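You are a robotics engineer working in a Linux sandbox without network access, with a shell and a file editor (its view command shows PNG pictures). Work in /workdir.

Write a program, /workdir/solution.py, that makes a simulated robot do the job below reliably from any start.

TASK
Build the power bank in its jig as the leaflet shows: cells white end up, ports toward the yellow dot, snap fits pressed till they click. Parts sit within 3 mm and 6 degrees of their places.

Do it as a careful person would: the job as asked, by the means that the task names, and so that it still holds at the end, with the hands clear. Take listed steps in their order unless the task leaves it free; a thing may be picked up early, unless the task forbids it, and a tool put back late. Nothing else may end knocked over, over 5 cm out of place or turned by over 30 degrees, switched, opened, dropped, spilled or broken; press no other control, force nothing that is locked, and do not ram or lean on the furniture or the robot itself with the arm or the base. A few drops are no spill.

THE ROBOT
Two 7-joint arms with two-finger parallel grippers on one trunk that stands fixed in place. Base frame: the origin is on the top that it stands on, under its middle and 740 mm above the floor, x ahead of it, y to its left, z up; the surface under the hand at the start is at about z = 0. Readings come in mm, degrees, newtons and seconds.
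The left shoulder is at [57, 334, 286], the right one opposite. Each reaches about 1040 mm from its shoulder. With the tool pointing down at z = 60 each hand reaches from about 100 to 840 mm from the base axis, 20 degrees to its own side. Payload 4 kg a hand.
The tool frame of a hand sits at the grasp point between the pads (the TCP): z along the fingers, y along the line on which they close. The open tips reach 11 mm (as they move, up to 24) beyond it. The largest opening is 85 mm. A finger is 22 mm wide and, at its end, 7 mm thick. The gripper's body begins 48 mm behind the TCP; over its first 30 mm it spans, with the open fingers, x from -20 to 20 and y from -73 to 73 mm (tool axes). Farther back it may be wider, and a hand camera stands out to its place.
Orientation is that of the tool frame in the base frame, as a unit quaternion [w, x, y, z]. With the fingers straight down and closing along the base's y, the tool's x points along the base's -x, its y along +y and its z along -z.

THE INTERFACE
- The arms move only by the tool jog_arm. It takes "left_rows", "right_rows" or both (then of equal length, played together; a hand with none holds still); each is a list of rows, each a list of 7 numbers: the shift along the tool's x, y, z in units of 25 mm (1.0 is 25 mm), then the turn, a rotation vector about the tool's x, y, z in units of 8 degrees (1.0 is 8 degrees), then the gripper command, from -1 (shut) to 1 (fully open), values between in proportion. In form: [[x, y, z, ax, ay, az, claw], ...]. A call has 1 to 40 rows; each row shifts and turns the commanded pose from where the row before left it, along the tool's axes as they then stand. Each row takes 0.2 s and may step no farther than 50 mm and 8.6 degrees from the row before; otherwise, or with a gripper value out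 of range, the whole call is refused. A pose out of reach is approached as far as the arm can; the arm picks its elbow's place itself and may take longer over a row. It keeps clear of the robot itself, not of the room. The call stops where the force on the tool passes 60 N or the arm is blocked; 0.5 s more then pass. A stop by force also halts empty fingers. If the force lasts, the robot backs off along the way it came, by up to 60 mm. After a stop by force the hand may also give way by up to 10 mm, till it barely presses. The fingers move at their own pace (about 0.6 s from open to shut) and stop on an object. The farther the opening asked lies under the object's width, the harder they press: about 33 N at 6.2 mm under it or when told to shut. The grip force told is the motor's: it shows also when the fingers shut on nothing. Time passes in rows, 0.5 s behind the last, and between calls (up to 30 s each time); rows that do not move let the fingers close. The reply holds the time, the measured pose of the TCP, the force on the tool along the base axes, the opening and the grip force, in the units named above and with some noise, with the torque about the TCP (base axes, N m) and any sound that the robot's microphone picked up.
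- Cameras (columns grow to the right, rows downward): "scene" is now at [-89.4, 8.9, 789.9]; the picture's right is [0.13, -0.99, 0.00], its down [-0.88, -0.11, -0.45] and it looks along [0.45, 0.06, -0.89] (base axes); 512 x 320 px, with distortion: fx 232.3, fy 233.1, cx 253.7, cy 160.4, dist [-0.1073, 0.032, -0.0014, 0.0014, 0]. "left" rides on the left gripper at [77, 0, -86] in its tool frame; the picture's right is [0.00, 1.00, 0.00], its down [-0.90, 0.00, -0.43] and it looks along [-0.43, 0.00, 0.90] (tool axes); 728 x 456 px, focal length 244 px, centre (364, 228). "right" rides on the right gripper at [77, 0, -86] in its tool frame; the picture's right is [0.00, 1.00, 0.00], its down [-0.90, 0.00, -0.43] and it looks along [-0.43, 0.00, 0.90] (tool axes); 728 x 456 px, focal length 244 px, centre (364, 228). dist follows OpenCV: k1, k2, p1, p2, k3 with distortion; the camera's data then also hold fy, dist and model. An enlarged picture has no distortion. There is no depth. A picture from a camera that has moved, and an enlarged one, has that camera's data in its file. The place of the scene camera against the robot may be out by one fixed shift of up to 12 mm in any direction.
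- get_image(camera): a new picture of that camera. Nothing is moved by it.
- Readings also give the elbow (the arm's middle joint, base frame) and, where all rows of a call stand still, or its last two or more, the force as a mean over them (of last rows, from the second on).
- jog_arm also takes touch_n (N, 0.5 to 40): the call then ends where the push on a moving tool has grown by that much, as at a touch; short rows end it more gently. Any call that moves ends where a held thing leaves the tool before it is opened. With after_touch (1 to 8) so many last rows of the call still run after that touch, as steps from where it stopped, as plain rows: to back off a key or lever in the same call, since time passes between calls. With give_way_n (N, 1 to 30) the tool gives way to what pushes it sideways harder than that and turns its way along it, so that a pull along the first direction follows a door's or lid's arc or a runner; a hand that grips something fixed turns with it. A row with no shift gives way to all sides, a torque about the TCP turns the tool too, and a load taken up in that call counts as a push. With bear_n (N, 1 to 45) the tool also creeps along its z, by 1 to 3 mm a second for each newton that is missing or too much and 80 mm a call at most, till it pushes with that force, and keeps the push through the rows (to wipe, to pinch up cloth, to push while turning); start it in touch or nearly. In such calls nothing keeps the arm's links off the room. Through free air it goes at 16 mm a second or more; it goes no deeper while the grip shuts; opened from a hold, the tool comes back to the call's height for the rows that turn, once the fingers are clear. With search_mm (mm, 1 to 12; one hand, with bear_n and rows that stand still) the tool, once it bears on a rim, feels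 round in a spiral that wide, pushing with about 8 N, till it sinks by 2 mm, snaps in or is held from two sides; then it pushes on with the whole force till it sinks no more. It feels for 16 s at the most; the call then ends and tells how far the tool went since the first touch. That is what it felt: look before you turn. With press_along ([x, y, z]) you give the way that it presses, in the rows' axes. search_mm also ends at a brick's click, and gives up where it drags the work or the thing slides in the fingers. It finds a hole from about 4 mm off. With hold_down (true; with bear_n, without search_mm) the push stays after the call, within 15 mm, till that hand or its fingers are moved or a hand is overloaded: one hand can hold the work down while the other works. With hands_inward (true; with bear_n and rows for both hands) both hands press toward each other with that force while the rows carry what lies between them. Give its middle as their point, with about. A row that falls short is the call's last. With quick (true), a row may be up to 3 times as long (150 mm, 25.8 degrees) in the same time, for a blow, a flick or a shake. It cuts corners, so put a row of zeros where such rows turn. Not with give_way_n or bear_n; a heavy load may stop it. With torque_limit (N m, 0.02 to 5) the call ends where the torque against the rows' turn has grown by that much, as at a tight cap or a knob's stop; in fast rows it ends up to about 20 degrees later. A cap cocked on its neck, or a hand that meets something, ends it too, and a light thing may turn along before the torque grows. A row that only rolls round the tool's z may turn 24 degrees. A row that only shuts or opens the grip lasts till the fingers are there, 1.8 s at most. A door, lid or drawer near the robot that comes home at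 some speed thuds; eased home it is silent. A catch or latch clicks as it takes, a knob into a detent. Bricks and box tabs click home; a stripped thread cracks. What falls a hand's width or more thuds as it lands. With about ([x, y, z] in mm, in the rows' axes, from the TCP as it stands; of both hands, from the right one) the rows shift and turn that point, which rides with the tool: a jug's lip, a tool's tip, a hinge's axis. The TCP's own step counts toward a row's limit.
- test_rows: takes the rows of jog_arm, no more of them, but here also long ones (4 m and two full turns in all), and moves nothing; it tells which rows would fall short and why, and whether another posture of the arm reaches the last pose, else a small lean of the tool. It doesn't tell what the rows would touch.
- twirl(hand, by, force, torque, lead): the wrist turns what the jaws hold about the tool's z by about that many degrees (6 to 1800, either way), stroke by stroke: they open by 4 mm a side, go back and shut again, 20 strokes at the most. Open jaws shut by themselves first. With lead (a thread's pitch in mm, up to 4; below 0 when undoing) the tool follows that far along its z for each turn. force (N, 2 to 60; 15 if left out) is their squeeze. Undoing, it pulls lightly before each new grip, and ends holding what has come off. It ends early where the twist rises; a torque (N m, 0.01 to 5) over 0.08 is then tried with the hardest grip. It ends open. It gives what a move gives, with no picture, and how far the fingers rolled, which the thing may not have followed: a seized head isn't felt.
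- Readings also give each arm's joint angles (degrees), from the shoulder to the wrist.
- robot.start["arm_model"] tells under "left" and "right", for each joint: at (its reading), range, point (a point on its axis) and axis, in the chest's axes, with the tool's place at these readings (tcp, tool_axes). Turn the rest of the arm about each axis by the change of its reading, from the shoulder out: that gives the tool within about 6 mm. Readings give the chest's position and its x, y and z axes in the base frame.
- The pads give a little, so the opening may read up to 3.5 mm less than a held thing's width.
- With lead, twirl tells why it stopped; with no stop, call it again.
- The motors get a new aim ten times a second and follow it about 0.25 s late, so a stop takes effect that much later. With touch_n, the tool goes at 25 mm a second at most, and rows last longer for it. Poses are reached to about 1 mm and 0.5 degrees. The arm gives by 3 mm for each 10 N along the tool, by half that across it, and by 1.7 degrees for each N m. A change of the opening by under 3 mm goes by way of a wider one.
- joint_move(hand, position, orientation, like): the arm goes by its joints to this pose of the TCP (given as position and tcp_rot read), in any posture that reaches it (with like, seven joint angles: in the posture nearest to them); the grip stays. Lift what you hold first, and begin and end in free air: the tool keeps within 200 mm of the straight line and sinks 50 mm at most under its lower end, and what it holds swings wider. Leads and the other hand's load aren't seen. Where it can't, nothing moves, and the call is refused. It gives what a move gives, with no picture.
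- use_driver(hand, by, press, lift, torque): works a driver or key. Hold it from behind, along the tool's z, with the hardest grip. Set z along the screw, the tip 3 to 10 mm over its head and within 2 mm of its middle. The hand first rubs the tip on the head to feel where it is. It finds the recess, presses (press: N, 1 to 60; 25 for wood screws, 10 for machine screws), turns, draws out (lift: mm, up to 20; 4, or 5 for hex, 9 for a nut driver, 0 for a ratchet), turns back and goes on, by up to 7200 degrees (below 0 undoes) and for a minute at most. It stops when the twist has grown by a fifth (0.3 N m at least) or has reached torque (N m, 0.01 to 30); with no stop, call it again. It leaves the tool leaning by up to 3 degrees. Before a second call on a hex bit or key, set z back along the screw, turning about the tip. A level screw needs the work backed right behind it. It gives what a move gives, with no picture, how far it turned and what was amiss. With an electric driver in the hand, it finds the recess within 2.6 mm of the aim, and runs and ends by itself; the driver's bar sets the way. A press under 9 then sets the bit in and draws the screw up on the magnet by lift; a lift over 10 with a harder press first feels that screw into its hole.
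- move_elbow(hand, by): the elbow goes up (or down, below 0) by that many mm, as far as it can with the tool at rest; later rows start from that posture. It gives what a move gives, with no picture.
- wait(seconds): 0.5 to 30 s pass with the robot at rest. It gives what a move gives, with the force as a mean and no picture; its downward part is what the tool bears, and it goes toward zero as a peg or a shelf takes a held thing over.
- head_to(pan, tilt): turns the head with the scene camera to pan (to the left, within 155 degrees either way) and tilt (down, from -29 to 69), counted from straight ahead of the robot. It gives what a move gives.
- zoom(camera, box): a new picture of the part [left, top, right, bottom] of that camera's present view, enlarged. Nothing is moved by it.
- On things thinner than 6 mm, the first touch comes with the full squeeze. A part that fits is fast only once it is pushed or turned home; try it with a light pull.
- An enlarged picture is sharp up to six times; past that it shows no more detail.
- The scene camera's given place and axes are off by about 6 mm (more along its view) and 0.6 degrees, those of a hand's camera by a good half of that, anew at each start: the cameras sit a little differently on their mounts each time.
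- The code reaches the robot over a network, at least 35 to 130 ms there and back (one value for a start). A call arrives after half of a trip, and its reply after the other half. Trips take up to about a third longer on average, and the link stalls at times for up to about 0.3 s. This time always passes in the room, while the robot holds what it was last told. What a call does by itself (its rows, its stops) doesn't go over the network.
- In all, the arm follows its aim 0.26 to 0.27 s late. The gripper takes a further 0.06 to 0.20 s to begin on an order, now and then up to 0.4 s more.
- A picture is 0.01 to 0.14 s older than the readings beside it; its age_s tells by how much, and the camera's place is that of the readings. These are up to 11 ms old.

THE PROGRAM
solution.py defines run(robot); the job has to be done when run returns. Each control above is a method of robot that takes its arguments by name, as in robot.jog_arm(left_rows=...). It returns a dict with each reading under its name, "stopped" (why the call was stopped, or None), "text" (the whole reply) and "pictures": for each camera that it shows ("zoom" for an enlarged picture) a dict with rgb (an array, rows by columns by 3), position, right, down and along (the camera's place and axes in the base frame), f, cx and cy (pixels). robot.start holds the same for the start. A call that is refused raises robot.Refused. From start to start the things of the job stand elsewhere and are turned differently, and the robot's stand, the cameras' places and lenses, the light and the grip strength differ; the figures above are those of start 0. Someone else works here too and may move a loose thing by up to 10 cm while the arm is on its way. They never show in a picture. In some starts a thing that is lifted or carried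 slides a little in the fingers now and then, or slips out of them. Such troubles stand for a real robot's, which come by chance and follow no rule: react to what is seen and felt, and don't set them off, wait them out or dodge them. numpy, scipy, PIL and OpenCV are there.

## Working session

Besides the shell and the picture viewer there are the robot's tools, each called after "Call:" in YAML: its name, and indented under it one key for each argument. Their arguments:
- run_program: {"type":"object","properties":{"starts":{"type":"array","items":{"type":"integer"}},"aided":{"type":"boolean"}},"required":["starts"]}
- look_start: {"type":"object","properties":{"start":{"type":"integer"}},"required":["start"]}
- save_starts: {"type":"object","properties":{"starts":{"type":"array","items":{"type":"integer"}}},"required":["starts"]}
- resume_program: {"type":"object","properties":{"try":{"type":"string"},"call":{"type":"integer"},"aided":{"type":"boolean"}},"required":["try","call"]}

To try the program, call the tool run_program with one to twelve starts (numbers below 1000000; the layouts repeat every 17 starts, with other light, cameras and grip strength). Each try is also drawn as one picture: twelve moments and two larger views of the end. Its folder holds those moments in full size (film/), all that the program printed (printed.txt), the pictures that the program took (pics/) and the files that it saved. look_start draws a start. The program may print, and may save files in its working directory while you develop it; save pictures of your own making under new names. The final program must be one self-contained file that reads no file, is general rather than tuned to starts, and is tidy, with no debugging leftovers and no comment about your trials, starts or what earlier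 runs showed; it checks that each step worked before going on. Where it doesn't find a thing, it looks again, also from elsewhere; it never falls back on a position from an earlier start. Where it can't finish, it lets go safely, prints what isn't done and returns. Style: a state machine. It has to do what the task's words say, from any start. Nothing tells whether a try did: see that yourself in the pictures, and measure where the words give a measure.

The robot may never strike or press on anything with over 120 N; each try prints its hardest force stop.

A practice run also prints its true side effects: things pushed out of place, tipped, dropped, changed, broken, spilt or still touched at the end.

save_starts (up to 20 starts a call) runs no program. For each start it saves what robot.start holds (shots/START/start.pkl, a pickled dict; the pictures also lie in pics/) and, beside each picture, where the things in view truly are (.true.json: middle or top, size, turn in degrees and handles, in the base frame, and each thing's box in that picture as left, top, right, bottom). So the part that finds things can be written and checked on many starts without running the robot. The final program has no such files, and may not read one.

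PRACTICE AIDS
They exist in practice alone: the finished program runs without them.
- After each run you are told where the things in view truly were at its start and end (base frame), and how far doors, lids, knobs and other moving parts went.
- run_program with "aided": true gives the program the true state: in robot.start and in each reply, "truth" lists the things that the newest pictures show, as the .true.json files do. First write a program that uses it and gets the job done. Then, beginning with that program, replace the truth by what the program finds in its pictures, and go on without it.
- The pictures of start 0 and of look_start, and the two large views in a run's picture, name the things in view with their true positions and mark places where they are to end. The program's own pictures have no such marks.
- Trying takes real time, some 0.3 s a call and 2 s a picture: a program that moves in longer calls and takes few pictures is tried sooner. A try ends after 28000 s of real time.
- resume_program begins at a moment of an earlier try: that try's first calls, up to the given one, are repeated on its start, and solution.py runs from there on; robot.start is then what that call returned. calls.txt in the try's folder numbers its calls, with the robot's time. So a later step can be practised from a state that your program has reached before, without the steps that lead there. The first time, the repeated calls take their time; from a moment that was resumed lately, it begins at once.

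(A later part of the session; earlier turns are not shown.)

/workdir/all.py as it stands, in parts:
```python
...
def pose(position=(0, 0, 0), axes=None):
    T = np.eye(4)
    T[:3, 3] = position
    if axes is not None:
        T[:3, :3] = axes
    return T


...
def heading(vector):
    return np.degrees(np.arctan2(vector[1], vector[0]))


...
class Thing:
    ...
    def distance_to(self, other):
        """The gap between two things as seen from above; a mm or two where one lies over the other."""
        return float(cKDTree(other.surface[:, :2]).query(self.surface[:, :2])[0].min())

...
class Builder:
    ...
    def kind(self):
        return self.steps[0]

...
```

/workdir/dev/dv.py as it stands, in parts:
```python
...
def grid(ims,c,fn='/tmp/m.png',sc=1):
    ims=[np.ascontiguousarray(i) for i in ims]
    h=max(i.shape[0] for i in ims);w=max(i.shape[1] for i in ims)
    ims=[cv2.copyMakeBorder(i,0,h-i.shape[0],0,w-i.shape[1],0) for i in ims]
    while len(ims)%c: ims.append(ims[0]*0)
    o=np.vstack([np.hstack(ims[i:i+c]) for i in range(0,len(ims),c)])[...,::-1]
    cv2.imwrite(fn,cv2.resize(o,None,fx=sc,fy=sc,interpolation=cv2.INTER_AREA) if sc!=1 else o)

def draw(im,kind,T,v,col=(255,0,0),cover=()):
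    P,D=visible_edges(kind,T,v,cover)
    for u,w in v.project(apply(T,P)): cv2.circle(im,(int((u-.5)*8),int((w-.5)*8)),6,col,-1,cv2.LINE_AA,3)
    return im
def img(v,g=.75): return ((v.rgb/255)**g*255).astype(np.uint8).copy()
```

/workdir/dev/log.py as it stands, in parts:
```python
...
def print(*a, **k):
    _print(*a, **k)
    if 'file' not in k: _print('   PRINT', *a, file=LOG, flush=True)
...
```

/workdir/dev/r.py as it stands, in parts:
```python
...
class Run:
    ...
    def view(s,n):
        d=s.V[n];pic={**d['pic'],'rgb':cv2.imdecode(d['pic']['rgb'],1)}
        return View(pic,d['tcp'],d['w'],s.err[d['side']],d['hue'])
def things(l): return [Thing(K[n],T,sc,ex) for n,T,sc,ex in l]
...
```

```bash
cd /workdir; cat src/i_build.py
```

```text
# ------------------------------------------------------------------ the job

class State(Enum):
    """Each state is run by the Builder's method of that name, which returns the next state."""
    SURVEY = "survey"
    CHOOSE = "choose"
    SEARCH = "search"
    EXAMINE = "examine"
    TAKE = "take"
    CARRY = "carry"
    DETOUR = "detour"
    HAND_OVER = "hand_over"
    INSERT = "insert"
    PRESS = "press"
    INSPECT = "inspect"
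    ADVANCE = "advance"
    WITHDRAW = "withdraw"
    DONE = "done"


class Builder:
    STATES_PER_STEP = 100

    def __init__(self, robot):
        self.start, self.sounds = robot.start, []
        readings = dict(robot.start)
        self.arms = [Arm(robot, side, readings, self.sounds) for side in ("left", "right")]
        self.steps = [kind for kind in LEAFLET_STEPS for _ in kind.places]
        self.bench = self.planner = None
        self.arm = None            # the arm that works
        self.grasp = None
        self.measured = None       # the thing that the arm has just examined
        self.held = None           # the pose in the tool's frame of what the arm holds
        self.seat = None           # the pose in its place that it is carried to
        self.lookouts = []         # the places from which a missing part is yet to be looked for
        self.visited = []          # the poses gone to in this step to examine things
        self.budget = self.STATES_PER_STEP
        self.jams = 0              # how often the step's part would not go in
        self.setbacks = 0          # how often a move has failed with what is held
        self.doubts = []

    @property
    def kind(self):
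        return self.steps[0]

    def run(self):
        state = State.SURVEY
        while state is not State.DONE:
            self.budget -= 1
            if self.budget < 0 and state is not State.ADVANCE:
                state = State.WITHDRAW
            try:
                state = getattr(self, state.value)()
            except Trouble as trouble:
                print(f"{state.name}: {trouble}")
                state = self.recover(state)
        for doubt in self.doubts:
            print(doubt)
        left = ", ".join(kind.name for kind in self.steps)
        print(f"Not built in: {left}." if left else "The power bank is built.")

    # Getting about

    def route(self, arm, goal, then=()):
        """A way for an arm that leaves room for what it holds to slide."""
        load = None
        if arm is self.arm and self.held is not None:
            kind = self.grasp.thing.kind
            load = apply(self.held, kind.corners)
            load = np.r_[load, load + (0, 0, min(bite(kind, self.held), LONGEST_SLIDE))]
        return self.planner.route(arm, goal, load, then)

    def travel(self, arm, goal):
        way = self.route(arm, goal)
        if way is None:
            raise Trouble(f"the {arm.side} arm has no clear way")
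        arm.go(way)

    def work_with(self, arm):
        """Sends the other arm to its station, or else up."""
        for other in self.arms:
            station = self.planner.station(other)
            if other is not arm and gap(other.aim, station)[0] > 20:
                self.arm, way = other, self.route(other, station)
                if way:
                    other.go(way)
                elif other.aim[2, 3] < 230:
                    other.lift(240 - other.aim[2, 3])
        self.arm = arm

    def still_holds(self):
        return self.arm.width > max(self.grasp.width - 4.5, 2.5)

    def check_hold(self):
        if not self.still_holds():
            raise Trouble(f"the {self.grasp.thing.kind.name} left the fingers")

    def has_clicked(self):
        """Whether the step's part has been heard to snap in, and nothing to come apart."""
        return self.sounds.count("snap") > self.sounds.count("pop")

    # Finding the jig and the parts

    def survey(self):
        jig = self.locate_jig()
        x, y = jig.pose[:2, 3]
        overviews, jig_views = [], {}

        def overlook(arm, aside):
            arm.fly(tool_down(440, y + aside * arm.sign, 364, 90 * arm.sign))
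            overviews.append((arm, arm.look(box=np.add([154, 0, 574, 263], [54 * arm.sign, 0] * 2))))
            return arm.aim

        waiting = {arm: overlook(arm, 437) for arm in self.arms}
        for arm, view in overviews:
            arm.mat_hue = view.ground_hue()
        for arm in self.arms:
            overlook(arm, 137)
            jig_views[arm] = []
            for ahead, aside, height, yaw in ((30, 70, 240, 90), (0, 0, 140, 180), (0, -50, 140, 90), (0, 0, 140, 0)):
                arm.fly(tool_down(x + ahead, y + aside * arm.sign, height, yaw * arm.sign))
                jig_views[arm].append(arm.look(jig.corners, 14))
            arm.fly(waiting[arm])
        jig.pose, errors, used, residue = calibrate(jig_views, jig.pose)
        if used < 3 or residue > 0.8:
            raise Trouble("the views of the jig do not agree")
        for arm, view in overviews:
            arm.mount_error = errors[arm]
            view.remount(arm.mount_error)
        self.bench = Bench(jig, [view for _, view in overviews])
        self.planner = Planner(self.bench, self.arms)
        return State.CHOOSE

    def locate_jig(self):
        unmoved = [arm for arm in self.arms if np.array_equal(arm.reading("position"), self.start[f"{arm.side}_position"])]
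        found = [jig for arm in unmoved for jig in [find_jig(arm.view_of(self.start["pictures"][arm.side]))] if jig]
        for yaw, arm in product((90, 180, 20), self.arms):
            if not found:
                arm.fly(tool_down(420, 110 * arm.sign, 370, yaw * arm.sign))
                found = [jig for jig in [find_jig(arm.look(box=[64, 0, 664, 376]))] if jig]
                arm.fly(tool_down(440, 270 * arm.sign, 370, 90 * arm.sign))
        if not found:
            raise Trouble("the jig is not in sight")
        return max(found, key=attrgetter("score"))

    def choose(self):
        """Picks the next thing to take, and goes to look at it unless it has just been examined from there."""
        if not self.steps:
            return State.WITHDRAW
        measured, self.measured = self.measured, None
        for grasp in (grasp for things in self.next_things() for grasp in islice(self.grasps_of(things, measured), 25)):
            if grasp.thing is measured and grasp.arm is self.arm and max(gap(self.arm.aim, grasp.hover)) < 25:
                self.grasp = grasp
                return State.TAKE
            lookout = self.planner.lookout(grasp)
            if lookout is not None:
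                self.work_with(grasp.arm)
                self.arm.opening = grasp.opening
                way = self.route(self.arm, lookout, (grasp.hover, grasp.tool, shift(z=90) @ grasp.tool))
                if way:
                    self.grasp = grasp
                    self.visited.append(grasp.hover)
                    self.arm.go(way)
                    return State.EXAMINE
        return State.SEARCH

    def next_things(self):
        """Yields groups of things of which one is to be taken: first what is in the way, then the step's parts."""
        bench = self.bench
        urgent = bench.in_the_way(self.kind)
        if len(bench.built) < 2:
            urgent += self.planner.hemmed_in()
        for things in [[thing] for thing in urgent] + [bench.parts(self.kind)]:
            yield from ([other] for thing in things for other in bench.lying_on(thing))
            yield things
            yield from ([other] for thing in things for other in self.planner.crowding(thing))

    def grasps_of(self, things, measured):
        """The grasps of these things; one at hand is favoured, one that has come to nothing before is not."""
        def favour(grasp):
            gaps = [gap(T, grasp.hover) for T in [grasp.arm.aim] + self.visited]
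            at_hand, *tried = [distance < 15 and angle < 10 for distance, angle in gaps]
            return 25 * (grasp.arm is self.arm) + 110 * (at_hand and grasp.thing is measured) - 70 * sum(tried)

        own = all(thing.kind is self.kind for thing in things)
        for grasp in self.planner.grasps(things, favour):
            grasp.detours = max(grasp.detours, not own)
            yield grasp

    def search(self):
        """Looks for missing parts from one more place."""
        if not self.lookouts:
            self.bench.rejected.clear()
            self.plan_search()
        point, height, yaw = self.lookouts.pop(0)
        options = []
        for arm, turned, back in product(self.arms, range(0, 360, 30), (-70, -10, 50, 120, 200)):
            tool = tool_down(*point[:2], height, turned) @ shift(back)
            if arm.reaches(tool) and tool[0, 3] > 150:
                cost = arm.strain(tool) + 0.3 * abs(back + 70) + 0.2 * abs(wrap(turned - yaw * arm.sign))
                options.append((cost - 20 * (arm is self.arm), arm, tool))
        for _, arm, tool in sorted(options, key=itemgetter(0))[:12]:
            self.work_with(arm)
            way = self.route(arm, tool)
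            if way:
                arm.go(way)
                self.bench.update(arm.look([(*point[:2], 0)], 0.55 * height))
                break
        return State.CHOOSE

    def plan_search(self, *first):
        """Lists points to look at, each with the height and the heading to look from: these, the jig, all the bench."""
        plate = self.bench.plate
        beside_jig = [apply(plate, (0, y, 0)) for y in (45, -45)]
        all_over = [np.array([x, plate[1, 3] + y]) for y in (-130, 130, -390, 390) for x in (190, 460)]
        self.lookouts = ([(point, 200, 90) for point in (*first, *beside_jig)] + [(point, 310, 180) for point in first]
                         + [(point, 290, yaw) for yaw in (20, 180) for point in all_over])

    # Taking a part

    def examine(self):
        """Measures the chosen thing from two places."""
        arm, bench, sought = self.arm, self.bench, self.grasp.thing
        views = [arm.look(sought.corners, 55)]
        bench.update(views[0])
        thing = next((thing for thing in bench.parts(sought.kind) if thing is sought or thing.overlaps(sought)), None)
        if thing is not None:
            arm.settle(self.grasp.hover, 2.5)
            views.append(arm.look(thing.corners, 25))
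            bench.loose.remove(thing)
            thing = measure(thing, views, bench.others(), thing.kind in bench.fallen)
        if thing is None or thing.score < 0.45:
            print(f"The {sought.kind.name} is not where it was seen.")
            bench.reject(sought)
            arm.rise(90, 45)
            bench.update(arm.look([sought.middle], 150))
            return State.CHOOSE
        if thing.kind is self.kind and bench.is_seated(thing) and self.jams < 2:
            return State.INSPECT
        self.take_note(thing, views)
        self.measured = thing
        return State.CHOOSE

    def take_note(self, thing, views):
        """Puts a measured thing among the loose ones, and measures its close neighbours too."""
        bench = self.bench
        thing.score = max(thing.score, 0.8)
        bench.loose = [other for other in bench.loose if other.kind is not thing.kind or not other.overlaps(thing)]
        bench.loose.append(thing)
        for other in bench.loose:
            if not other.examined and other.kind in LEAFLET_STEPS and other.distance_to(thing) < 22:
                closer = measure(other, views, bench.others(other))
                other.pose = closer.pose if closer.score > 0.55 else other.pose

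    def take(self):
        arm, grasp = self.arm, self.grasp
        thing = grasp.thing
        arm.opening = grasp.opening
        arm.follow([grasp.hover], 25)
        arm.settle(grasp.hover @ shift(z=33))
        if arm.feel(grasp.tool, 5, 3) and gap(arm.now, grasp.tool)[0] > 2:
            raise Trouble(f"the fingers met something at the {thing.kind.name}")
        held = grasp.held
        held[[0, 2], 3] = (inv(arm.now) @ thing.pose)[[0, 2], 3]
        arm.set_fingers(0)
        if grasp.rough:
            grasp.width = np.clip(arm.width, 7, grasp.width)
        if not self.still_holds() or arm.width > grasp.width + 2:
            arm.set_fingers(grasp.opening)
            self.bench.reject(thing)
            self.plan_search(thing.middle)
            raise Trouble(f"the fingers did not shut on the {thing.kind.name}")
        self.held, self.seat, self.lookouts, self.setbacks = held, None, [], 0
        self.bench.loose.remove(thing)
        if not arm.lift(14):
            self.let_go()
            self.bench.loose.append(thing)
            raise Trouble(f"the {thing.kind.name} does not come free")
        return State.CARRY

    def carry(self):
        """Takes the held part over its place, and looks how it sits in the fingers."""
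        arm, grasp = self.arm, self.grasp
        kind = grasp.thing.kind
        self.check_hold()
        self.seat = None if grasp.detours else self.planner.seat_for(arm, kind, self.held, grasp.width)
        if self.seat is None:
            return State.HAND_OVER if kind.long and quarter_turns(grasp.stance) else State.DETOUR
        over = shift(z=kind.entry + np.clip(bite(kind, self.held), 12, LONGEST_SLIDE) + 3)
        if kind is CELL:
            over = shift(-42, 0, TRAVEL_HEIGHT + 14 - self.seat[2, 3])      # where the other cells do not hide it
        tool = over @ self.seat @ inv(self.held)
        way = self.route(arm, tool, (self.seat @ inv(self.held),))
        if way is None or self.setbacks > 3:
            return State.DETOUR
        arm.go(way)
        if not self.look_in_hand():
            return State.DETOUR
        fits = self.planner.seat_for(arm, kind, self.held, grasp.width) is not None
        return State.INSERT if fits else State.DETOUR

    def look_in_hand(self):
        """Measures how the held part sits in the fingers.  Tells whether it looks as it should."""
        arm, kind = self.arm, self.grasp.thing.kind
        view = arm.look(apply(arm.aim @ self.held, kind.corners), 14)
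        self.check_hold()
        guesses = [self.held, *squared(kind, self.held)] if kind.long else [self.held]
        fit = max((measure_held(kind, held, view) for held in guesses), key=attrgetter("support"))
        if fit.support > 0.6:
            self.held = fit.pose
        return fit.support > 0.6 or self.jams > 3

    def detour(self):
        """Puts the held part down on the free mat, to take it anew."""
        arm, grasp = self.arm, self.grasp
        kind, self.seat = grasp.thing.kind, None
        grasp.detours, self.jams = max(grasp.detours, 1), self.jams + (not grasp.detours)
        depth = bite(kind, self.held)
        for place in islice(self.planner.resting_places(grasp, self.held), self.setbacks, self.setbacks + 12):
            tool = place @ inv(self.held)
            way = self.route(arm, shift(z=min(depth, LONGEST_SLIDE) + 6) @ tool, (tool,))
            if way:
                break
        else:
            raise Trouble(f"there is no free spot for the {kind.name}")
        arm.go(way)
        arm.feel(shift(z=-5) @ tool, 2, 1.5)
        self.check_hold()
        self.let_go()
        self.bench.loose.append(Thing(kind, place, 0.8, examined=True))
        arm.follow([arm.aim @ shift(z=-20 - depth)], 10)
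        return State.CHOOSE

    def hand_over(self):
        """Lets the other hand take a long part that has rolled over, so that it can be put down the right way up."""
        giver, kind = self.arm, self.grasp.thing.kind
        taker = next(arm for arm in self.arms if arm is not giver)
        width = kind.size[1]
        taker.opening = width + 20
        self.travel(taker, self.planner.station(taker))
        for meeting, taken in self.planner.meetings(giver, taker, kind, self.held)[self.setbacks:][:8]:
            way = self.route(giver, meeting @ inv(self.held))
            if way:
                giver.go(way)
                self.look_in_hand()
                tool = giver.now @ self.held @ inv(taken)
                way = self.route(taker, tool @ shift(z=-STANDOFF), (tool,))
                if way:
                    break
        else:
            return State.DETOUR
        taker.go(way)
        taker.settle(tool @ shift(z=-30))
        met = taker.feel(tool, 5)
        taker.set_fingers(taker.opening if met else 0)
        if abs(taker.width - width) > 3.5:
            taker.set_fingers(width + 20)
            taker.follow([taker.aim @ shift(z=-STANDOFF)], 20)
            raise Trouble(f"the {taker.side} hand did not get hold of the {kind.name}")
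        self.let_go()
        self.arm, self.held = taker, taken
        self.grasp = replace(self.grasp, arm=taker, width=width, stance=UPRIGHT)
        giver.follow([giver.aim @ shift(z=-STANDOFF)], 20)
        self.travel(giver, self.planner.station(giver))
        return State.CARRY

    def let_go(self):
        self.arm.set_fingers(self.grasp.width + 9)
        self.held = None

    # Building it in

    def insert(self):
        """Lowers the part into its place; where it catches on a rim, the hand gives way and then feels round."""
        arm, kind = self.arm, self.kind
        tool = self.seat @ inv(self.held)
        entry = shift(z=kind.entry + 3) @ tool
        slid = max(self.held[2, 3] - self.grasp.held[2, 3], 0)

        def stops_short(by):
            return arm.now[2, 3] - tool[2, 3] > by and self.still_holds() and not self.has_clicked()

        arm.settle(shift(z=max(arm.aim[2, 3] - entry[2, 3], 0)) @ entry)
        if not arm.feel(entry, 4, 5):
            arm.settle(entry)
            if not arm.feel(shift(z=-4 - slid) @ tool, 3, 1.3):
                self.jams += 1
                raise Trouble(f"the {kind.name} does not meet its seat")
            if stops_short(1.8):
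                arm.bear(7, 1.4 + (arm.now[2, 3] - tool[2, 3]) / 14)
            if stops_short(2.4) and self.jams:
                arm.bear(8, search_mm=3)
        self.check_hold()
        if stops_short(2.4):
            self.jams += 1
            self.grasp.detours = int(self.jams % 3 == 0)
            raise Trouble(f"the {kind.name} stops {arm.now[2, 3] - tool[2, 3]:.1f} mm short of its seat")
        self.let_go()
        tips = apply(arm.aim, box_corners(hand_boxes(arm.opening)))[:, 2].min()
        arm.rise(self.seat[2, 3] + kind.size[2] + (7 if kind.press else 40) - tips, 20)
        return State.ADVANCE if kind.snaps and self.has_clicked() else State.PRESS if kind.press else State.INSPECT

    def press(self):
        """Presses the part home with the finger tips, harder and at other spots till it clicks, and feels its height."""
        arm, kind = self.arm, self.kind
        spots, height, opening, least = kind.press
        seat = self.bench.seat(kind)
        yaw = min((0, 180), key=lambda yaw: gap(arm.aim, seat @ tool_down(0, 0, 0, yaw))[1])
        arm.set_fingers(opening)
        for force, x in [(least, spots[0]), *product((least + 8, least + 16), spots)]:
            home = seat @ tool_down(x, 0, height + finger_reach(opening), yaw)
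            arm.settle(shift(z=6) @ home, 1.3)
            if not arm.feel(shift(z=-3) @ home, 2, 1.5):
                arm.rise(12)
                return State.INSPECT
            proud = arm.bear(force, lift=7) - home[2, 3]
            if self.has_clicked() and proud < 2.5 or not kind.snaps and proud < 1.2:
                return State.ADVANCE
        if proud < 1.2 and (self.jams > 2 or kind not in self.bench.fallen):
            self.doubts.append(f"The {kind.name} sits in its place, but no click was heard.")
            return State.ADVANCE
        return State.INSPECT

    def inspect(self):
        """Looks whether the step's part sits in its place.  If it lies otherwise, it is taken up again."""
        arm, bench, kind = self.arm, self.bench, self.kind
        seated = Thing(kind, bench.seat(kind))
        if kind is CELL and shows_seated(seated, arm.look(seated.corners, 10), bench.built):
            return State.ADVANCE
        arm.opening = kind.grip[2] + 14
        hover = min((seated.pose @ tool_down(0, 0, kind.size[2] + 70, yaw) for yaw in (0, 180)), key=arm.strain)
        views = []
        for tool in (hover @ shift(0, 45, -50), hover):
            self.travel(arm, tool)
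            views.append(arm.look(seated.corners, 30))
        thing = measure(seated, views, bench.others(), kind in bench.fallen)
        self.jams += 1
        if thing.score < 0.45:
            bench.fallen.add(kind)
            self.plan_search(seated.middle)
            return State.SEARCH
        if bench.is_seated(thing) and (self.jams < 3 or self.has_clicked()):
            self.travel(arm, hover @ shift(z=35))
            return State.PRESS if kind.press else State.ADVANCE
        self.take_note(thing, views)
        return State.CHOOSE

    def advance(self):
        self.bench.build_in(self.steps.pop(0))
        self.sounds.clear()
        self.budget, self.jams, self.lookouts, self.visited = self.STATES_PER_STEP, 0, [], []
        return State.CHOOSE

    # When things go wrong, and at the end

    def recover(self, state):
        """Backs the working arm off and tells where to take the job up again."""
        if state is State.WITHDRAW:
            return State.DONE
        if state is State.SURVEY:
            self.budget -= self.STATES_PER_STEP // 3
            return State.SURVEY
        arm, held = self.arm, self.held
        lost = held is not None and not self.still_holds()
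        try:
            height = self.kind.entry + 10 if state is State.INSERT else 20
            stuck = not lost and (state is State.INSERT or arm.now[2, 3] < 200) and not arm.lift(height)
            if lost or stuck and held is not None:
                self.let_go()
                arm.rise(height + 20)
        except Trouble as trouble:
            print(trouble)
        if self.held is not None:
            self.setbacks += state is not State.INSERT
            return State.CARRY
        if held is None:
            return State.INSPECT if state in (State.INSERT, State.PRESS, State.INSPECT) else State.CHOOSE
        self.bench.fallen.add(self.grasp.thing.kind)
        place = apply(arm.now @ held, self.grasp.thing.kind.middle)
        self.plan_search(place)
        over_seat = self.seat is not None and np.linalg.norm(place[:2] - self.seat[:2, 3]) < 12
        return State.INSPECT if over_seat else State.SEARCH

    def withdraw(self):
        """Puts down what is still held and takes the hands clear of the work."""
        if self.held is not None and self.still_holds():
            self.detour()
        if self.bench is not None:
            self.work_with(None)
        return State.DONE


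def run(robot):
    Builder(robot).run()
```

```bash
cd /workdir/dev; cat build.sh log.py drop.py mk.py lg.sh r.py ed.py dv.py sim.py
```

```text
#!/bin/bash
cd /workdir; cat src/[a-y]_*.py "$@" > solution.py; python3 -m py_compile solution.py


# ---- development only
import pickle, time as _time, zlib, traceback
np.set_printoptions(precision=2, suppress=True, linewidth=200)
LOG = open('log.txt', 'w'); VIEWS = []; CUR = {}
def L(*a): print(*a, file=LOG, flush=True)
_print = print
def print(*a, **k):
    _print(*a, **k)
    if 'file' not in k: _print('   PRINT', *a, file=LOG, flush=True)
def _wrap(owner, name, after):
    old = owner[name] if isinstance(owner, dict) else getattr(owner, name)
    def new(*a, **k):
        t = _time.time(); r = old(*a, **k); after(r, _time.time() - t, *a, **k); return r
    if isinstance(owner, dict): owner[name] = new
    else: setattr(owner, name, new)
def _th(t): return '%s %s yaw %.1f tilt %.1f lvl %.1f s %.2f' % (t.kind.name, t.middle.round(1), heading(t.kind.lengthwise(t.pose)), np.degrees(np.arccos(np.clip(t.pose[2, 2], -1, 1))), t.level, t.score)
def _call(r, dt, arm, control, **k):
    CUR['n'] = CUR.get('n', 0) + 1
    if r.get('truth'): CUR['truth'] = r['truth']
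    if control == 'test_rows':
        if 'every row is in reach' not in r['text']: L('     #%d test_rows' % CUR['n'], arm.side, r['text'][:230].replace('\n', ' '))
        return
    opts = {a: b for a, b in k.items() if a in ('touch_n', 'bear_n', 'give_way_n', 'search_mm')}
    if control in ('jog_arm', 'joint_move', 'move_elbow') or r.get('heard'):
        rows = k.get(arm.side + '_rows', [])
        L('     #%d %.1f %s %s n=%d' % (CUR['n'], r.get('time', 0), arm.side[0], control[:5], len(rows)), opts or '', arm.now[:3, 3], 'w %.1f' % arm.width, 'F', arm.reading('force'), ('HEARD ' + str(r['heard'])) if r.get('heard') else '', (r['stopped'] or '')[:200], ('E', arm.reading('elbow').round().tolist(), arm.reading('joint angles').round().tolist()) if len(rows) > 6 and not opts or control == 'move_elbow' else '')
    if r.get('time', 0) > CUR.get('cap', 1500): raise SystemError('dev time cap')
_wrap(Arm, 'call', _call)
def _view(r, dt, arm, picture):
    r.n = len(VIEWS)
    VIEWS.append(dict(side=arm.side, pic={**picture, 'rgb': cv2.imencode('.png', picture['rgb'])[1]}, tcp=arm.reading('position'), w=arm.width, err=arm.mount_error, hue=arm.mat_hue, state=CUR.get('state'), call=CUR.get('n'), truth=CUR.get('truth')))
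    L('     view', r.n)
_wrap(Arm, 'view_of', _view)
CASES = []
def _dump(things): return [(t.kind.name, t.pose, t.score, t.examined) for t in things]
def _true(r):
    tr = sorted([t for t in CUR.get('truth') or [] if r.kind.name.split()[-2 if r.kind.name[-3:] in ('cap', 'der') else -1] in t['name'] and r.kind.name.split()[-1] in t['name']], key=lambda t: np.linalg.norm(t['centre'] - r.middle))[:1]
    return ''.join('TRUE %s yaw %s tilt %s' % (t['centre'], t.get('yaw'), t.get('tilt')) for t in tr)
def _measure(r, dt, thing, views, others, fallen=False):
    CASES.append(('measure', [v.n for v in views], _dump([thing]), _dump(others), _dump([r]), fallen)); L('   measure case', len(CASES) - 1, _th(thing), '->', _th(r), '%.1fs' % dt, _true(r))
_wrap(globals(), 'measure', _measure)
def _held(r, dt, kind, held, view):
    tr = [t for t in CUR.get('truth') or [] if kind.name.split()[-1] in t['name'] and np.linalg.norm(t['centre'] - apply(view.tool @ r.pose, kind.middle)) < 19]
    for t in tr: L('   truly off', apply(inv(view.tool), t['centre']) - apply(r.pose, kind.middle), 'from grip', apply(inv(view.tool), t['centre']) - apply(held, kind.middle), 'tilt', t.get('tilt'))
    CASES.append(('held', [view.n], kind.name, held, r.pose)); D = inv(shift(z=16)) @ r.pose @ inv(held) @ shift(z=16)
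    L('   held case', len(CASES) - 1, kind.name, 'moved', D[:3, 3], rotvec(D), 'support %.2f n %d %.1fs' % (r.support, r.count, dt))
_wrap(globals(), 'measure_held', _held)
_wrap(globals(), 'calibrate', lambda r, dt, *a: L('   calibrate', r[0][:3, 3], heading(r[0][:3, 0]), list(r[1].values()), r[2:], '%.1fs' % dt))
def _update(r, dt, bench, view, *a):
    new = [t for t in bench.loose if t not in CUR.get('loose', [])]; gone = [t for t in CUR.get('loose', []) if t not in bench.loose]
    CUR['loose'] = list(bench.loose); CASES.append(('update', [view.n], _dump(bench.others()), len(bench.built), [k.name for k in bench.fallen]))
    L('   update %.1fs' % dt, a[1:] or '', ''.join('\n      + ' + _th(t) + (' ' + _true(t) if t.kind in bench.fallen else '') for t in new), ''.join('\n      - ' + _th(t) for t in gone))
_wrap(Bench, 'update', _update)
def _state(name):
    old = getattr(Builder, name)
    def new(self):
        CUR['state'] = name
        if self.bench: CUR['loose'] = list(self.bench.loose)
        L('%s %s t=%.0f real=%.0f cpu=%.0f' % (name.upper(), '%s@%d' % (self.kind.name, len(self.steps)) if self.steps else '', self.arms[0].readings['time'], _time.time() - CUR['t0'], _time.process_time()))
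        r = old(self); g = self.grasp
        if name == 'choose' and g and r in (State.EXAMINE, State.TAKE):
            L('   grasp', g.arm.side, _th(g.thing), 'tool', g.tool[:3, 3], 'yaw %.0f lean %.0f open %.0f w %.1f detours %d cost %.0f' % (tool_yaw(g.tool), np.degrees(np.arcsin(g.tool[2, 0])), g.opening, g.width, g.detours, g.cost))
        if name == 'carry' and self.seat is not None: L('   goal', self.seat[:3, 3], 'tool z %.2f' % (self.seat @ inv(self.held))[2, 3])
        if name == 'press': L('   press home z %.2f' % (PLATE_TOP + self.kind.seat + self.kind.press[1] + finger_reach(self.kind.press[2])), self.sounds)
        return r
    setattr(Builder, name, new)
for _s in State:
    if _s is not State.DONE: _state(_s.value)
def run(robot):
    CUR['t0'] = _time.time(); CUR['truth'] = robot.start.get('truth')
    if 'prepare' in globals(): prepare(robot)
    try: Builder(robot).run()
    except SystemError: print('dev time cap')
    except Exception: L(traceback.format_exc()); raise
    finally: pickle.dump((VIEWS, CASES), open('data.pkl', 'wb'))

PLAN = {}; EX = []; H = {'flip': None, 'target': None}
KINDS = {k.name: k for k in LEAFLET_STEPS}
def prepare(robot):
    PLAN.update({k: list(v) for k, v in PLANS.get(tuple(robot.start['left_position']), {}).items()}); CUR['cap'] = PLAN.pop('cap', [1900])[0]
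    EX.extend(PLAN.pop('exercise', [])); H['ex'] = bool(EX); H['rng'] = np.random.default_rng(int(abs(robot.start['left_position'][0]) * 10))
    L('PLAN', PLAN, EX)
def _flip(t): return Thing(t.kind, t.pose @ shift(*t.kind.middle) @ turn('x', 180) @ shift(*-t.kind.middle), t.score, t.examined)
_m = measure
def measure(thing, views, others, fallen=False):
    b = H['b']; k = thing.kind
    if k is b.kind and CUR['state'] == 'examine' and PLAN.get(k.name, [0])[:1] == ['flip'] and thing.overlaps(b.grasp.thing):
        PLAN[k.name].pop(0); H['flip'] = k; H['others'] = [t.middle for t in b.bench.parts(k) if t.score > .7]; L('DEV FLIP', k.name)
    if H['flip'] is not k or not thing.overlaps(b.grasp.thing): return _m(thing, views, others, fallen)
    if k in (LENS, BUTTON):
        r = _m(thing, views, others, fallen); return _flip(r) if r.upright else r
    return _flip(_m(_flip(thing) if thing.examined else thing, views, others, fallen))
_init = Builder.__init__
def _init2(self, robot):
    _init(self, robot); H['b'] = self
    if EX: self.steps = [KINDS[n] for n, _ in EX]; PLAN[EX[0][0]] = [EX[0][1]]; L('EXERCISE', EX[0])
Builder.__init__ = _init2
_next = Builder.next_things
def _next2(self):
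    for things in _next(self):
        if H.get('others') and things and things[0].kind is self.kind and len(self.kind.places) > 1:
            things = [t for t in things if not t.upright and self.kind is CELL or all(np.linalg.norm(t.middle[:2] - p[:2]) > 12 for p in H['others'])]
        yield things
Builder.next_things = _next2
_detour = Builder.detour
def _detour2(self):
    r = _detour(self)
    if H['flip'] is self.grasp.thing.kind and self.bench.loose[-1].upright:
        self.bench.fallen.add(H['flip']); H['flip'] = None; self.budget = 100; self.visited = []; L('DEV FLIPPED')
    return r
Builder.detour = _detour2
def _next_exercise(self, word):
    L('EXERCISE', word, EX.pop(0), 't=%.0f' % self.arms[0].readings['time']); self.steps.pop(0); H['others'] = H['flip'] = None
    self.bench.fallen.clear(); self.bench.rejected.clear(); self.budget, self.jams, self.lookouts, self.visited = 100, 0, [], []
    if EX: PLAN.clear(); PLAN[EX[0][0]] = [EX[0][1]]; L('EXERCISE', EX[0])
_choose = Builder.choose
def _choose2(self):
    if H['ex'] and EX and self.budget < 55: _next_exercise(self, 'FAILED')
    return _choose(self)
Builder.choose = _choose2
_advance = Builder.advance
def _advance2(self): H['others'] = None; return _advance(self)
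Builder.advance = _advance2
_carry = Builder.carry
def _carry2(self):
    arm, kind, rng = self.arm, self.grasp.thing.kind, H['rng']
    mode = (PLAN.get(kind.name) or [None])[0]
    if kind is not self.kind or self.grasp.detours or H['flip']: return _carry(self)
    if isinstance(mode, tuple):
        PLAN[kind.name].pop(0); height, deg = mode; self.seat = None; self.check_hold()
        for n, place in enumerate(islice(self.planner.resting_places(replace(self.grasp, detours=2), self.held), 60)):
            a = rng.uniform(0, 6.28) if not kind.long else rng.choice([0, np.pi]) + rng.uniform(-.3, .3); d = deg * (1 - n / 70)
            tool = place @ inv(self.held) @ twist([0, 0, 0, d * np.cos(a), d * np.sin(a), 0]); tool[2, 3] += height
            way = arm.reaches(tool) and off_the_mat(tool, 40) and self.route(arm, tool)
            if way: break
        else: L('DEV no drop pose'); return State.CARRY
        L('DEV DROP', kind.name, mode, 'deg %.0f' % d); H['others'] = [t.middle for t in self.bench.parts(kind) if t.score > .7]
        _travel(self, arm, tool, way); arm.jog([[0] * 6 + [float(np.clip((self.grasp.width + 20) / 42.5 - 1, -1, 1))]] * 4)
        arm.opening = self.grasp.width + 20; arm.rise(25); arm.set_fingers(0)
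        raise Trouble('DEV drop')
    if not H['ex']: return _carry(self)
    self.check_hold(); arm.rise(30); self.look_in_hand(); self.grasp.detours = 1
    r = self.detour(); _next_exercise(self, 'DONE'); return r
Builder.carry = _carry2
_travel = Builder.travel
def _drop_travel(self, arm, goal, poses=None):
    if CUR['state'] != 'carry' or self.held is None or not PLAN.get(self.grasp.thing.kind.name) or H['flip']: return _travel(self, arm, goal, poses)
    kind = self.grasp.thing.kind; mode = PLAN[kind.name].pop(0)
    if not isinstance(mode, float): return _travel(self, arm, goal, poses)
    L('DEV DROP', kind.name, mode); wide = float(np.clip((self.grasp.width + 14) / 42.5 - 1, -1, 1))
    rows = arm.rows(poses); k = int(mode * len(rows))
    arm.jog((rows[:k] + [r[:6] + [wide] for r in rows[k:k + 2]] + [[0] * 6 + [wide]] * 3)[:40])
    arm.lose_aim(); arm.opening = self.grasp.width + 14; arm.rise(25); arm.set_fingers(0)
    raise Trouble('DEV drop')
Builder.travel = _drop_travel
from plans import write
C,S,R,Le,Bu,T,Bo,Re,Bl,Bc='cell','dust stopper','torch reflector','torch lens','button','top cap','charge board','red cell holder','black cell holder','bottom cap'
write({
53:{Le:['flip'],C:[None,0.9]},
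61:{Bu:['flip'],Re:[0.8]},
54:{R:['flip'],T:[0.8],S:[0.85]},
51:{'cap':[2100],'exercise':[(C,'flip'),(T,'flip'),(S,(110,40)),(Re,(90,45)),(R,(110,50)),(Bo,(100,45)),(C,(60,30)),(Bl,(50,45)),(Le,(110,60)),(Bc,(40,45)),(S,(60,60)),(Bu,(100,60))]},
52:{'cap':[2100],'exercise':[(S,'flip'),(Re,'flip'),(C,(70,30)),(Bo,'flip'),(R,(60,60)),(T,(110,45)),(Bu,(60,60)),(Bl,'flip'),(C,(90,20)),(Le,(60,60)),(Bc,'flip'),(S,(110,30))]},
55:{'cap':[2100],'exercise':[(Bl,(60,50)),(R,'flip'),(C,(80,40)),(T,(110,50)),(S,(90,50)),(Bo,(110,55)),(C,'flip'),(Re,(100,55)),(Le,(110,45)),(R,(110,30)),(Bc,(60,55)),(Bu,(110,45))]},
56:{'cap':[2100],'exercise':[(Bo,(110,60)),(S,(40,60)),(Bc,(50,55)),(C,(50,20)),(Re,(60,60)),(R,(90,45)),(T,'flip'),(C,'flip'),(Bl,(90,60)),(S,(120,20)),(Le,(30,60)),(Bu,(30,60))]},
62:{'cap':[2100],'exercise':[(C,(90,40)),(T,(60,60)),(R,(40,60)),(Re,(110,30)),(S,(110,60)),(Bo,(60,60)),(Bc,'flip'),(C,(40,50)),(Bl,(70,55)),(R,(120,20)),(Le,(90,60)),(Bu,(90,60))]},
})
#!/bin/bash
# lg.sh run from_pattern lines
awk -v p="$2" 'f||$0~p{f=1;print}' runs/$1/log.txt | grep -v "^     view\|update 0\.[0-9]s *$" | head -${3:-80} | sed 's/stopped in row \([0-9]*\) ([a-z]* hand): the force on the tool changed.*/TOUCH \1/; s/jog_a/j/; s/  */ /g; s/ real=.*//; s/ yaw 0.0 tilt 0.0//g; s/tilt 0.0 lvl 0.0 //g; s/touch_n/t/; s/, .give_way_n.: 1//' | cut -c1-${4:-160}
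from dv import *
K={k.name:k for k in LEAFLET_STEPS+FIXTURES+(JIG,LEAFLET,PILLAR)}
class Run:
    def __init__(s,name):
        f=glob.glob('/workdir/runs/*%s*/data.pkl'%name)[-1];s.V,s.C=pickle.load(open(f,'rb'))[:2]
        s.err={d['side']:d['err'] for d in s.V}
    def view(s,n):
        d=s.V[n];pic={**d['pic'],'rgb':cv2.imdecode(d['pic']['rgb'],1)}
        return View(pic,d['tcp'],d['w'],s.err[d['side']],d['hue'])
def things(l): return [Thing(K[n],T,sc,ex) for n,T,sc,ex in l]
class Fake:
    class Refused(Exception): pass
    n=0
    def test_rows(s,**k): Fake.n+=1;return {'text':'every row is in reach'}
def builder(R,case,layout):
    th=things(R.C[case][2]);V=[R.view(n) for n,d in enumerate(R.V) if d['state']=='survey' and d['tcp'][2]>350 and d['call']]
    up=Bench.update;Bench.update=lambda *a:None;B=Bench(th[0],V);Bench.update=up
    rest=th[5:];B.built=[t for t in rest if t.score==1.0 and not t.examined];B.loose=[t for t in rest if t not in B.built]
    f=Fake();f.start=pickle.load(open(f'/workdir/shots/{layout}/start.pkl','rb'));b=Builder(f);b.bench=B;b.planner=Planner(B,b.arms);b.steps=b.steps[len(B.built):]
    for a in b.arms: put(a,b.planner.station(a))
    return b
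def put(a,T,q=None):
    a.aim=T;a.readings[a.side+'_joint angles']=a.posture(T) if q is None else q
    x,y,z,w=Rotation.from_matrix(T[:3,:3]).as_quat();a.readings[a.side+'_position']=T[:3,3];a.readings[a.side+'_tcp_rot']=[w,x,y,z]
def dls(a,q,goal,step=8):
    """min-norm prediction of a jog"""
    start=a.tool_at(q);n=int(max(gap(start,goal)[0]/step,1))+1;q=q.astype(float).copy()
    for k in range(1,n+1):
        T=blend(start,goal,k/n)
        for it in range(2):
            F=a.tool_at(q);err=lambda A,B:np.r_[B[:3,3]-A[:3,3],A[:3,:3]@rotvec(inv(A)@B)*5]
            J=np.array([err(F,a.tool_at(q+.1*e))*10 for e in np.eye(7)]).T
            q+=J.T@np.linalg.solve(J@J.T+1e-3*np.eye(6),err(F,T))
    return q
def sub(f,a,b,n=1):
    f='/workdir/src/'+f if '/' not in f else f
    s=open(f).read();assert s.count(a)>=1,(f,a);assert n is None or s.count(a)==n,(f,a,s.count(a));open(f,'w').write(s.replace(a,b))
import sys,glob,pickle,os
sys.path.insert(0,'/workdir/dev')
exec(compile(''.join(open(f).read() for f in sorted(glob.glob('/workdir/src/[a-y]_*.py'))),'/workdir/all.py','exec'))
open('/workdir/all.py','w').write(''.join(open(f).read() for f in sorted(glob.glob('/workdir/src/[a-y]_*.py'))))
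np.set_printoptions(precision=2,suppress=True,linewidth=170)
PAL=np.array([(110,150,110),(70,100,70),(255,255,255),(170,170,170),(0,0,0),(70,90,200),(160,0,220),(230,0,0),(0,200,200),(0,100,0),(255,255,0),(255,140,0),(140,90,40)],np.uint8)
def grid(ims,c,fn='/tmp/m.png',sc=1):
    ims=[np.ascontiguousarray(i) for i in ims]
    h=max(i.shape[0] for i in ims);w=max(i.shape[1] for i in ims)
    ims=[cv2.copyMakeBorder(i,0,h-i.shape[0],0,w-i.shape[1],0) for i in ims]
    while len(ims)%c: ims.append(ims[0]*0)
    o=np.vstack([np.hstack(ims[i:i+c]) for i in range(0,len(ims),c)])[...,::-1]
    cv2.imwrite(fn,cv2.resize(o,None,fx=sc,fy=sc,interpolation=cv2.INTER_AREA) if sc!=1 else o)

def draw(im,kind,T,v,col=(255,0,0),cover=()):
    P,D=visible_edges(kind,T,v,cover)
    for u,w in v.project(apply(T,P)): cv2.circle(im,(int((u-.5)*8),int((w-.5)*8)),6,col,-1,cv2.LINE_AA,3)
    return im
def img(v,g=.75): return ((v.rgb/255)**g*255).astype(np.uint8).copy()
from r import *
import time
def aside(a,q):
    A,B,C,D=(q*a.senses)[:4];E=apply(turn('z',A)@turn('y',B),[0,a.sign*11.8,421]);w=a.wrist(a.tool_at(q));return np.cross(w,E)[2]/np.linalg.norm(w[:2])
def simgo(b,a,way,load=None,st=None):
    """plays a way; returns seconds, legs, least room, elbow swing"""
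    q=a.joints;sec=0;room=99;obs=b.bench.obstacles();boxes=hand_boxes(a.opening);sw=0
    if load is not None: boxes=np.r_[boxes,bounding_box(load)]
    if gap(a.aim,way.poses[0])[0]>1: q=dls(a,q,way.poses[0],25);sec+=.7+gap(a.aim,way.poses[0])[0]/225;sw=abs(aside(a,q))
    legs=a.legs(way.poses,q,way.posture)
    if not legs: put(a,way.poses[0],q);return None
    zs=[]
    for T,p in legs:
        for qq in np.linspace(q,p,int(abs(p-q).max()/4)+3)[1:]:
            F=a.tool_at(qq);room=min(room,room_for(F,boxes,obs));zs.append(F[2,3])
        sec+=.6+abs(p-q).max()/20;q=p
    q=dls(a,q,way.goal,25);sec+=.7+gap(way.poses[-1],way.goal)[0]/125;put(a,way.goal,q);sw=max(sw,abs(aside(a,q)));lim=0
    for T in way.then: q=dls(a,q,T,25);sw=max(sw,abs(aside(a,q)));lim=max(lim,(abs(q)-[175,126,175,145,175,117,175]).max())
    return sec,len(legs),room,sw,lim,np.mean(zs),max(zs)
```

```bash
cd /workdir; nproc; free -g | head -2; ls runs | tail -30; grep -n "measure case" runs/023_start61/log.txt | tail -8; dev/lg.sh 023_start61 "CHOOSE charge board" 70 220
```

```text
2
               total        used        free      shared  buff/cache   available
Mem:               3           0           3           0           0           3
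015_start23
016_start23
017_start23
018_start34
018_start43
019_start0
019_start35
019_start36
019_start37
019_start38
019_start39
019_start40
019_start41
021_start42
021_start44
021_start45
021_start46
021_start47
021_start48
021_start49
021_start50
023_start51
023_start52
023_start53
023_start54
023_start55
023_start56
023_start61
023_start62
024_start52
270:   measure case 22 cell [ 433.8 -203.4   33. ] yaw 0.0 tilt 0.0 lvl 0.0 s 0.88 -> cell [ 433.3 -203.2   33. ] yaw 0.0 tilt 0.0 lvl 0.0 s 0.77 0.7s TRUE [434.0, -204.0, 33.0] yaw 137.0 tilt 0
304:   measure case 25 cell [399.4 -27.6  33. ] yaw 0.0 tilt 0.0 lvl 0.0 s 0.75 -> cell [399.7 -27.   33. ] yaw 0.0 tilt 0.0 lvl 0.0 s 0.92 0.9s TRUE [400.0, -27.0, 33.0] yaw -146.0 tilt 0
341:   measure case 28 cell [444.9 245.8  33. ] yaw 0.0 tilt 0.0 lvl 0.0 s 0.76 -> cell [444.1 244.5  33. ] yaw 0.0 tilt 0.0 lvl 0.0 s 0.82 0.5s TRUE [445.0, 245.0, 33.0] yaw -130.0 tilt 0
376:   measure case 31 red cell holder [215.8  19.7   9.2] yaw 91.5 tilt 0.0 lvl 0.0 s 0.98 -> red cell holder [215.   20.6   9.2] yaw 90.8 tilt 0.0 lvl 0.0 s 0.95 1.9s TRUE [216.0, 21.0, 9.0] yaw 91.0 tilt 0
398:   measure case 32 red cell holder [ 379.6 -170.    92.4] yaw 90.0 tilt 0.0 lvl 83.1 s 1.00 -> red cell holder [ 399.8 -139.9   83.2] yaw 55.0 tilt 89.2 lvl 58.7 s 0.28 11.7s TRUE [380.0, -170.0, 35.0] yaw 90.0 tilt 0
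414:   measure case 35 red cell holder [230.8 -95.1   9.2] yaw 73.5 tilt 0.0 lvl 0.0 s 0.91 -> red cell holder [229.9 -94.8   9.2] yaw 73.5 tilt 0.0 lvl 0.0 s 0.96 9.9s TRUE [230.0, -95.0, 9.0] yaw 74.0 tilt 0
455:   measure case 38 charge board [ 355.7 -354.1    6.5] yaw 84.0 tilt 0.0 lvl 0.0 s 0.96 -> charge board [ 355.9 -353.2    6.5] yaw 83.2 tilt 0.0 lvl 0.0 s 0.72 2.6s TRUE [356.0, -353.0, 7.0] yaw -96.0 tilt 0
465:   measure case 40 charge board [ 355.9 -353.2    6.5] yaw 83.2 tilt 0.0 lvl 0.0 s 0.80 -> charge board [ 355.2 -352.3    6.5] yaw 83.5 tilt 0.0 lvl 0.0 s 0.83 3.7s TRUE [356.0, -353.0, 7.0] yaw -96.0 tilt 0
CHOOSE charge board@8 t=579
 #323 584.0 l j n=20 [454.6 299.8 340.8] w 0.0 F [ 1. -0.2 -0.2] ('E', [144.0, 330.0, 696.0], [4.0, 12.0, -1.0, 87.0, 0.0, 81.0, 86.0])
 #325 592.6 r j n=37 [ 316. -293.1 124.7] w 18.6 F [0. 0.4 0.5] ('E', [181.0, -303.0, 686.0], [15.0, 17.0, -10.0, 130.0, 23.0, 43.0, -140.0])
 grasp right charge board [ 355.7 -354.1 6.5] yaw 84.0 s 0.96 tool [ 358.89 -323.58 30.29] yaw 84 lean 15 open 19 w 7.0 detours 0 cost 144
EXAMINE charge board@8 t=593
 update 2.4s 
 + torch reflector [ 219.2 -293.1 5.5] lvl 0.0 s 0.74 
 - torch reflector [ 221. -294.2 5.5] lvl 0.0 s 0.70
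 #328 597.6 r j n=3 [ 359.6 -311.2 75.6] w 18.6 F [0. 0.1 0.1] 
 measure case 38 charge board [ 355.7 -354.1 6.5] yaw 84.0 s 0.96 -> charge board [ 355.9 -353.2 6.5] yaw 83.2 s 0.72 2.6s TRUE [356.0, -353.0, 7.0] yaw -96.0 tilt 0
CHOOSE charge board@8 t=599
 #332 609.0 r j n=31 [ 397.5 -380.6 113.6] w 18.6 F [-0.1 -0.1 -0.3] ('E', [131.0, -722.0, 416.0], [-78.0, 73.0, -90.0, 116.0, 50.0, 63.0, 54.0])
 #333 612.7 r move_ n=0 [ 397.2 -380.7 113.7] w 18.6 F [-0.7 0.4 0.9] ('E', [210.0, -499.0, 642.0], [-47.0, 32.0, -19.0, 117.0, -24.0, 47.0, 132.0])
 grasp right charge board [ 355.9 -353.2 6.5] yaw 83.2 s 0.80 tool [ 358.77 -328.98 30.52] yaw -97 lean 30 open 19 w 7.0 detours 0 cost 139
EXAMINE charge board@8 t=613
 update 4.7s 
 #336 619.9 r j n=3 [ 355.8 -349.9 71.1] w 18.6 F [-0.2 0.3 -0.2] 
 measure case 40 charge board [ 355.9 -353.2 6.5] yaw 83.2 s 0.80 -> charge board [ 355.2 -352.3 6.5] yaw 83.5 s 0.83 3.7s TRUE [356.0, -353.0, 7.0] yaw -96.0 tilt 0
CHOOSE charge board@8 t=621
SEARCH charge board@8 t=621
 #340 627.8 r j n=9 [ 334. -238.9 200.2] w 18.6 F [ 0.3 -0.6 0.4] ('E', [103.0, -328.0, 703.0], [8.0, 6.0, -11.0, 122.0, 1.0, 52.0, 70.0])
CHOOSE charge board@8 t=629
SEARCH charge board@8 t=629
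 #344 631.3 r j n=5 [ 425.6 -238.7 200.5] w 18.6 F [ 0.9 -1.2 0.8] 
 update 4.0s 
CHOOSE charge board@8 t=632
SEARCH charge board@8 t=632
 #348 641.2 r j n=17 [ 312.9 -639.9 339.8] w 18.6 F [-1. 0.5 0.2] ('E', [125.0, -392.0, 694.0], [-40.0, 12.0, 14.0, 87.0, -3.0, 82.0, 144.0])
 #350 646.6 l j n=22 [ 225. -239.4 288.9] w 0.0 F [-0.9 0.2 -0.1] ('E', [180.0, 70.0, 594.0], [66.0, 43.0, -20.0, 48.0, 13.0, 90.0, 39.0])
CHOOSE charge board@8 t=648
SEARCH charge board@8 t=648
 #354 653.9 l j n=22 [455.4 299.2 341.2] w 0.0 F [ 0.2 -0.6 0.1] ('E', [144.0, 333.0, 698.0], [2.0, 12.0, -3.0, 87.0, 1.0, 81.0, 85.0])
 #356 658.0 r j n=15 [ 520.6 -334.5 289.4] w 18.6 F [ 0. 0.1 -0.2] ('E', [216.0, -355.0, 675.0], [-8.0, 22.0, -11.0, 82.0, 4.0, 76.0, 147.0])
 update 2.7s 
CHOOSE charge board@8 t=659
SEARCH charge board@8 t=659
 #360 665.9 r j n=15 [251. -74.3 291.6] w 18.6 F [ 0.7 -0.4 -0.2] ('E', [92.0, -322.0, 708.0], [25.0, 5.0, -30.0, 105.0, 2.0, 71.0, 94.0])
CHOOSE charge board@8 t=667
SEARCH charge board@8 t=667
 #364 671.1 r j n=12 [521.8 -74.9 290.9] w 18.6 F [0.1 0. 0. ] ('E', [272.0, -268.0, 642.0], [18.0, 33.0, -19.0, 67.0, 10.0, 82.0, 114.0])
CHOOSE charge board@8 t=672
SEARCH charge board@8 t=672
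 #368 679.2 r j n=24 [ 188.7 -629.4 291.5] w 18.6 F [-0.1 -0.2 0.5] ('E', [75.0, -359.0, 709.0], [-51.0, 4.0, 17.0, 106.0, -1.0, 71.0, 158.0])
CHOOSE charge board@8 t=680
SEARCH charge board@8 t=680
 #372 684.7 r j n=13 [ 494.4 -620.8 289.5] w 18.6 F [ 0.6 -0.3 -0.5] ('E', [238.0, -445.0, 650.0], [-31.0, 30.0, 5.0, 69.0, -2.0, 81.0, 156.0])
CHOOSE charge board@8 t=686
SEARCH charge board@8 t=686
 #376 693.5 r j n=30 [190. 150.5 292.1] w 18.6 F [-0.1 -0.3 -0.3] ('E', [164.0, -158.0, 655.0], [61.0, 29.0, -24.0, 74.0, 11.0, 80.0, 6.0])
CHOOSE charge board@8 t=695
SEARCH charge board@8 t=695
 #380 703.6 r j n=36 [ 312.2 -640.3 341.2] w 18.6 F [-0.8 -0.2 0.1] ('E', [127.0, -393.0, 696.0], [-39.0, 12.0, 15.0, 87.0, -3.0, 82.0, 145.0])
 #382 706.5 l j n=10 [520.3 255.3 290.2] w 0.0 F [-0.7 0.4 0.4] ('E', [225.0, 329.0, 672.0], [2.0, 23.0, -11.0, 81.0, 4.0, 76.0, 137.0])
CHOOSE charge board@8 t=708
SEARCH charge board@8 t=708
 #386 714.0 l j n=22 [ 189.6 -229. 291.2] w 0.0 F [0.1 0. 0.1] ('E', [144.0, 82.0, 614.0], [72.0, 39.0, -10.0, 54.0, 6.0, 88.0, 9.0])
CHOOSE charge board@8 t=715
SEARCH charge board@8 t=715
 #390 721.1 l j n=22 [455.7 300.4 340.6] w 0.0 F [-0.3 0.2 -0.1] ('E', [143.0, 317.0, 696.0], [11.0, 12.0, 9.0, 87.0, -2.0, 81.0, 88.0])
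 #392 726.7 r j n=23 [ 389. -299.8 292.2] w 18.6 F [ 0.9 -0.2 -0.3] ('E', [93.0, -332.0, 704.0], [6.0, 5.0, 1.0, 104.0, -0.0, 71.0, -5.0])
 update 5.4s 
CHOOSE charge board@8 t=728
SEARCH charge board@8 t=728
 #396 738.6 r j n=21 [155.1 21.5 292.7] w 18.6 F [-0.5 0.7 0.3] ('E', [106.0, -275.0, 698.0], [56.0, 10.0, -22.0, 99.0, 4.0, 72.0, -139.0])
 #397 739.6 r joint n=0 [154.9 20.4 290. ] w 18.6 F [ 0.2 0.4 -0.9] 
 update 1.1s 
CHOOSE charge board@8 t=741
SEARCH charge board@8 t=741
 #401 746.3 r j n=16 [390.9 -40.5 289.8] w 18.6 F [0.5 0.3 1.1] ('E', [191.0, -268.0, 678.0], [27.0, 20.0, -20.0, 86.0, 7.0, 75.0, -48.0])
CHOOSE charge board@8 t=748
```

```bash
cd /workdir/dev; cat > x.py <<'E'
from r import *
R=Run('023_start61')
c=R.C[40];print(c[1])
for t in things(c[3]):
    if t.distance_to(things(c[4])[0])<90: print(t.kind.name,t.middle,heading(t.pose[:3,0]),t.score,t.examined,t.distance_to(things(c[4])[0]))
vs=[R.view(n) for n in c[1]+R.C[38][1]]
ims=[]
for v in vs:
    im=img(v)
    for t in things(c[3])[5:]+things(c[4]): draw(im,t.kind,t.pose,v)
    ims.append(im)
grid(ims,2)
E
timeout 100 python3 x.py
```

```text
[56, 57]
jig [ 379.64 -169.96    8.5 ] 90.03253675131015 0.97827228307724 False 29.580893648389342
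bottom cap [ 379.64 -169.96   19.  ] 90.03253675131015 1.0 False 57.023483613119815
black cell holder [ 379.64 -169.96   34.7 ] 90.03253675131015 1.0 False 59.827450619657704
cell [ 379.67 -220.96   60.  ] 90.03253675131015 1.0 False 63.17540377365014
cell [ 379.66 -200.56   60.  ] 90.03253675131015 1.0 False 83.4591738813791
red cell holder [ 379.64 -169.96   92.35] 90.03253675131015 1.0 False 59.79052657495897
top cap [ 369.92 -534.38    5.  ] -93.00000000000001 0.9863676071166992 False 55.29296476457027
stopper stand [ 325.56 -322.97    5.  ] 90.0 0.9254617929458618 False 4.524492350003323
board rest [ 254.93 -385.33    6.  ] 90.0 0.8583129584789276 False 68.95120857029114
torch lens [ 270.47 -277.87    4.5 ] 0.0 0.9326383113861084 False 74.28417566434364
```

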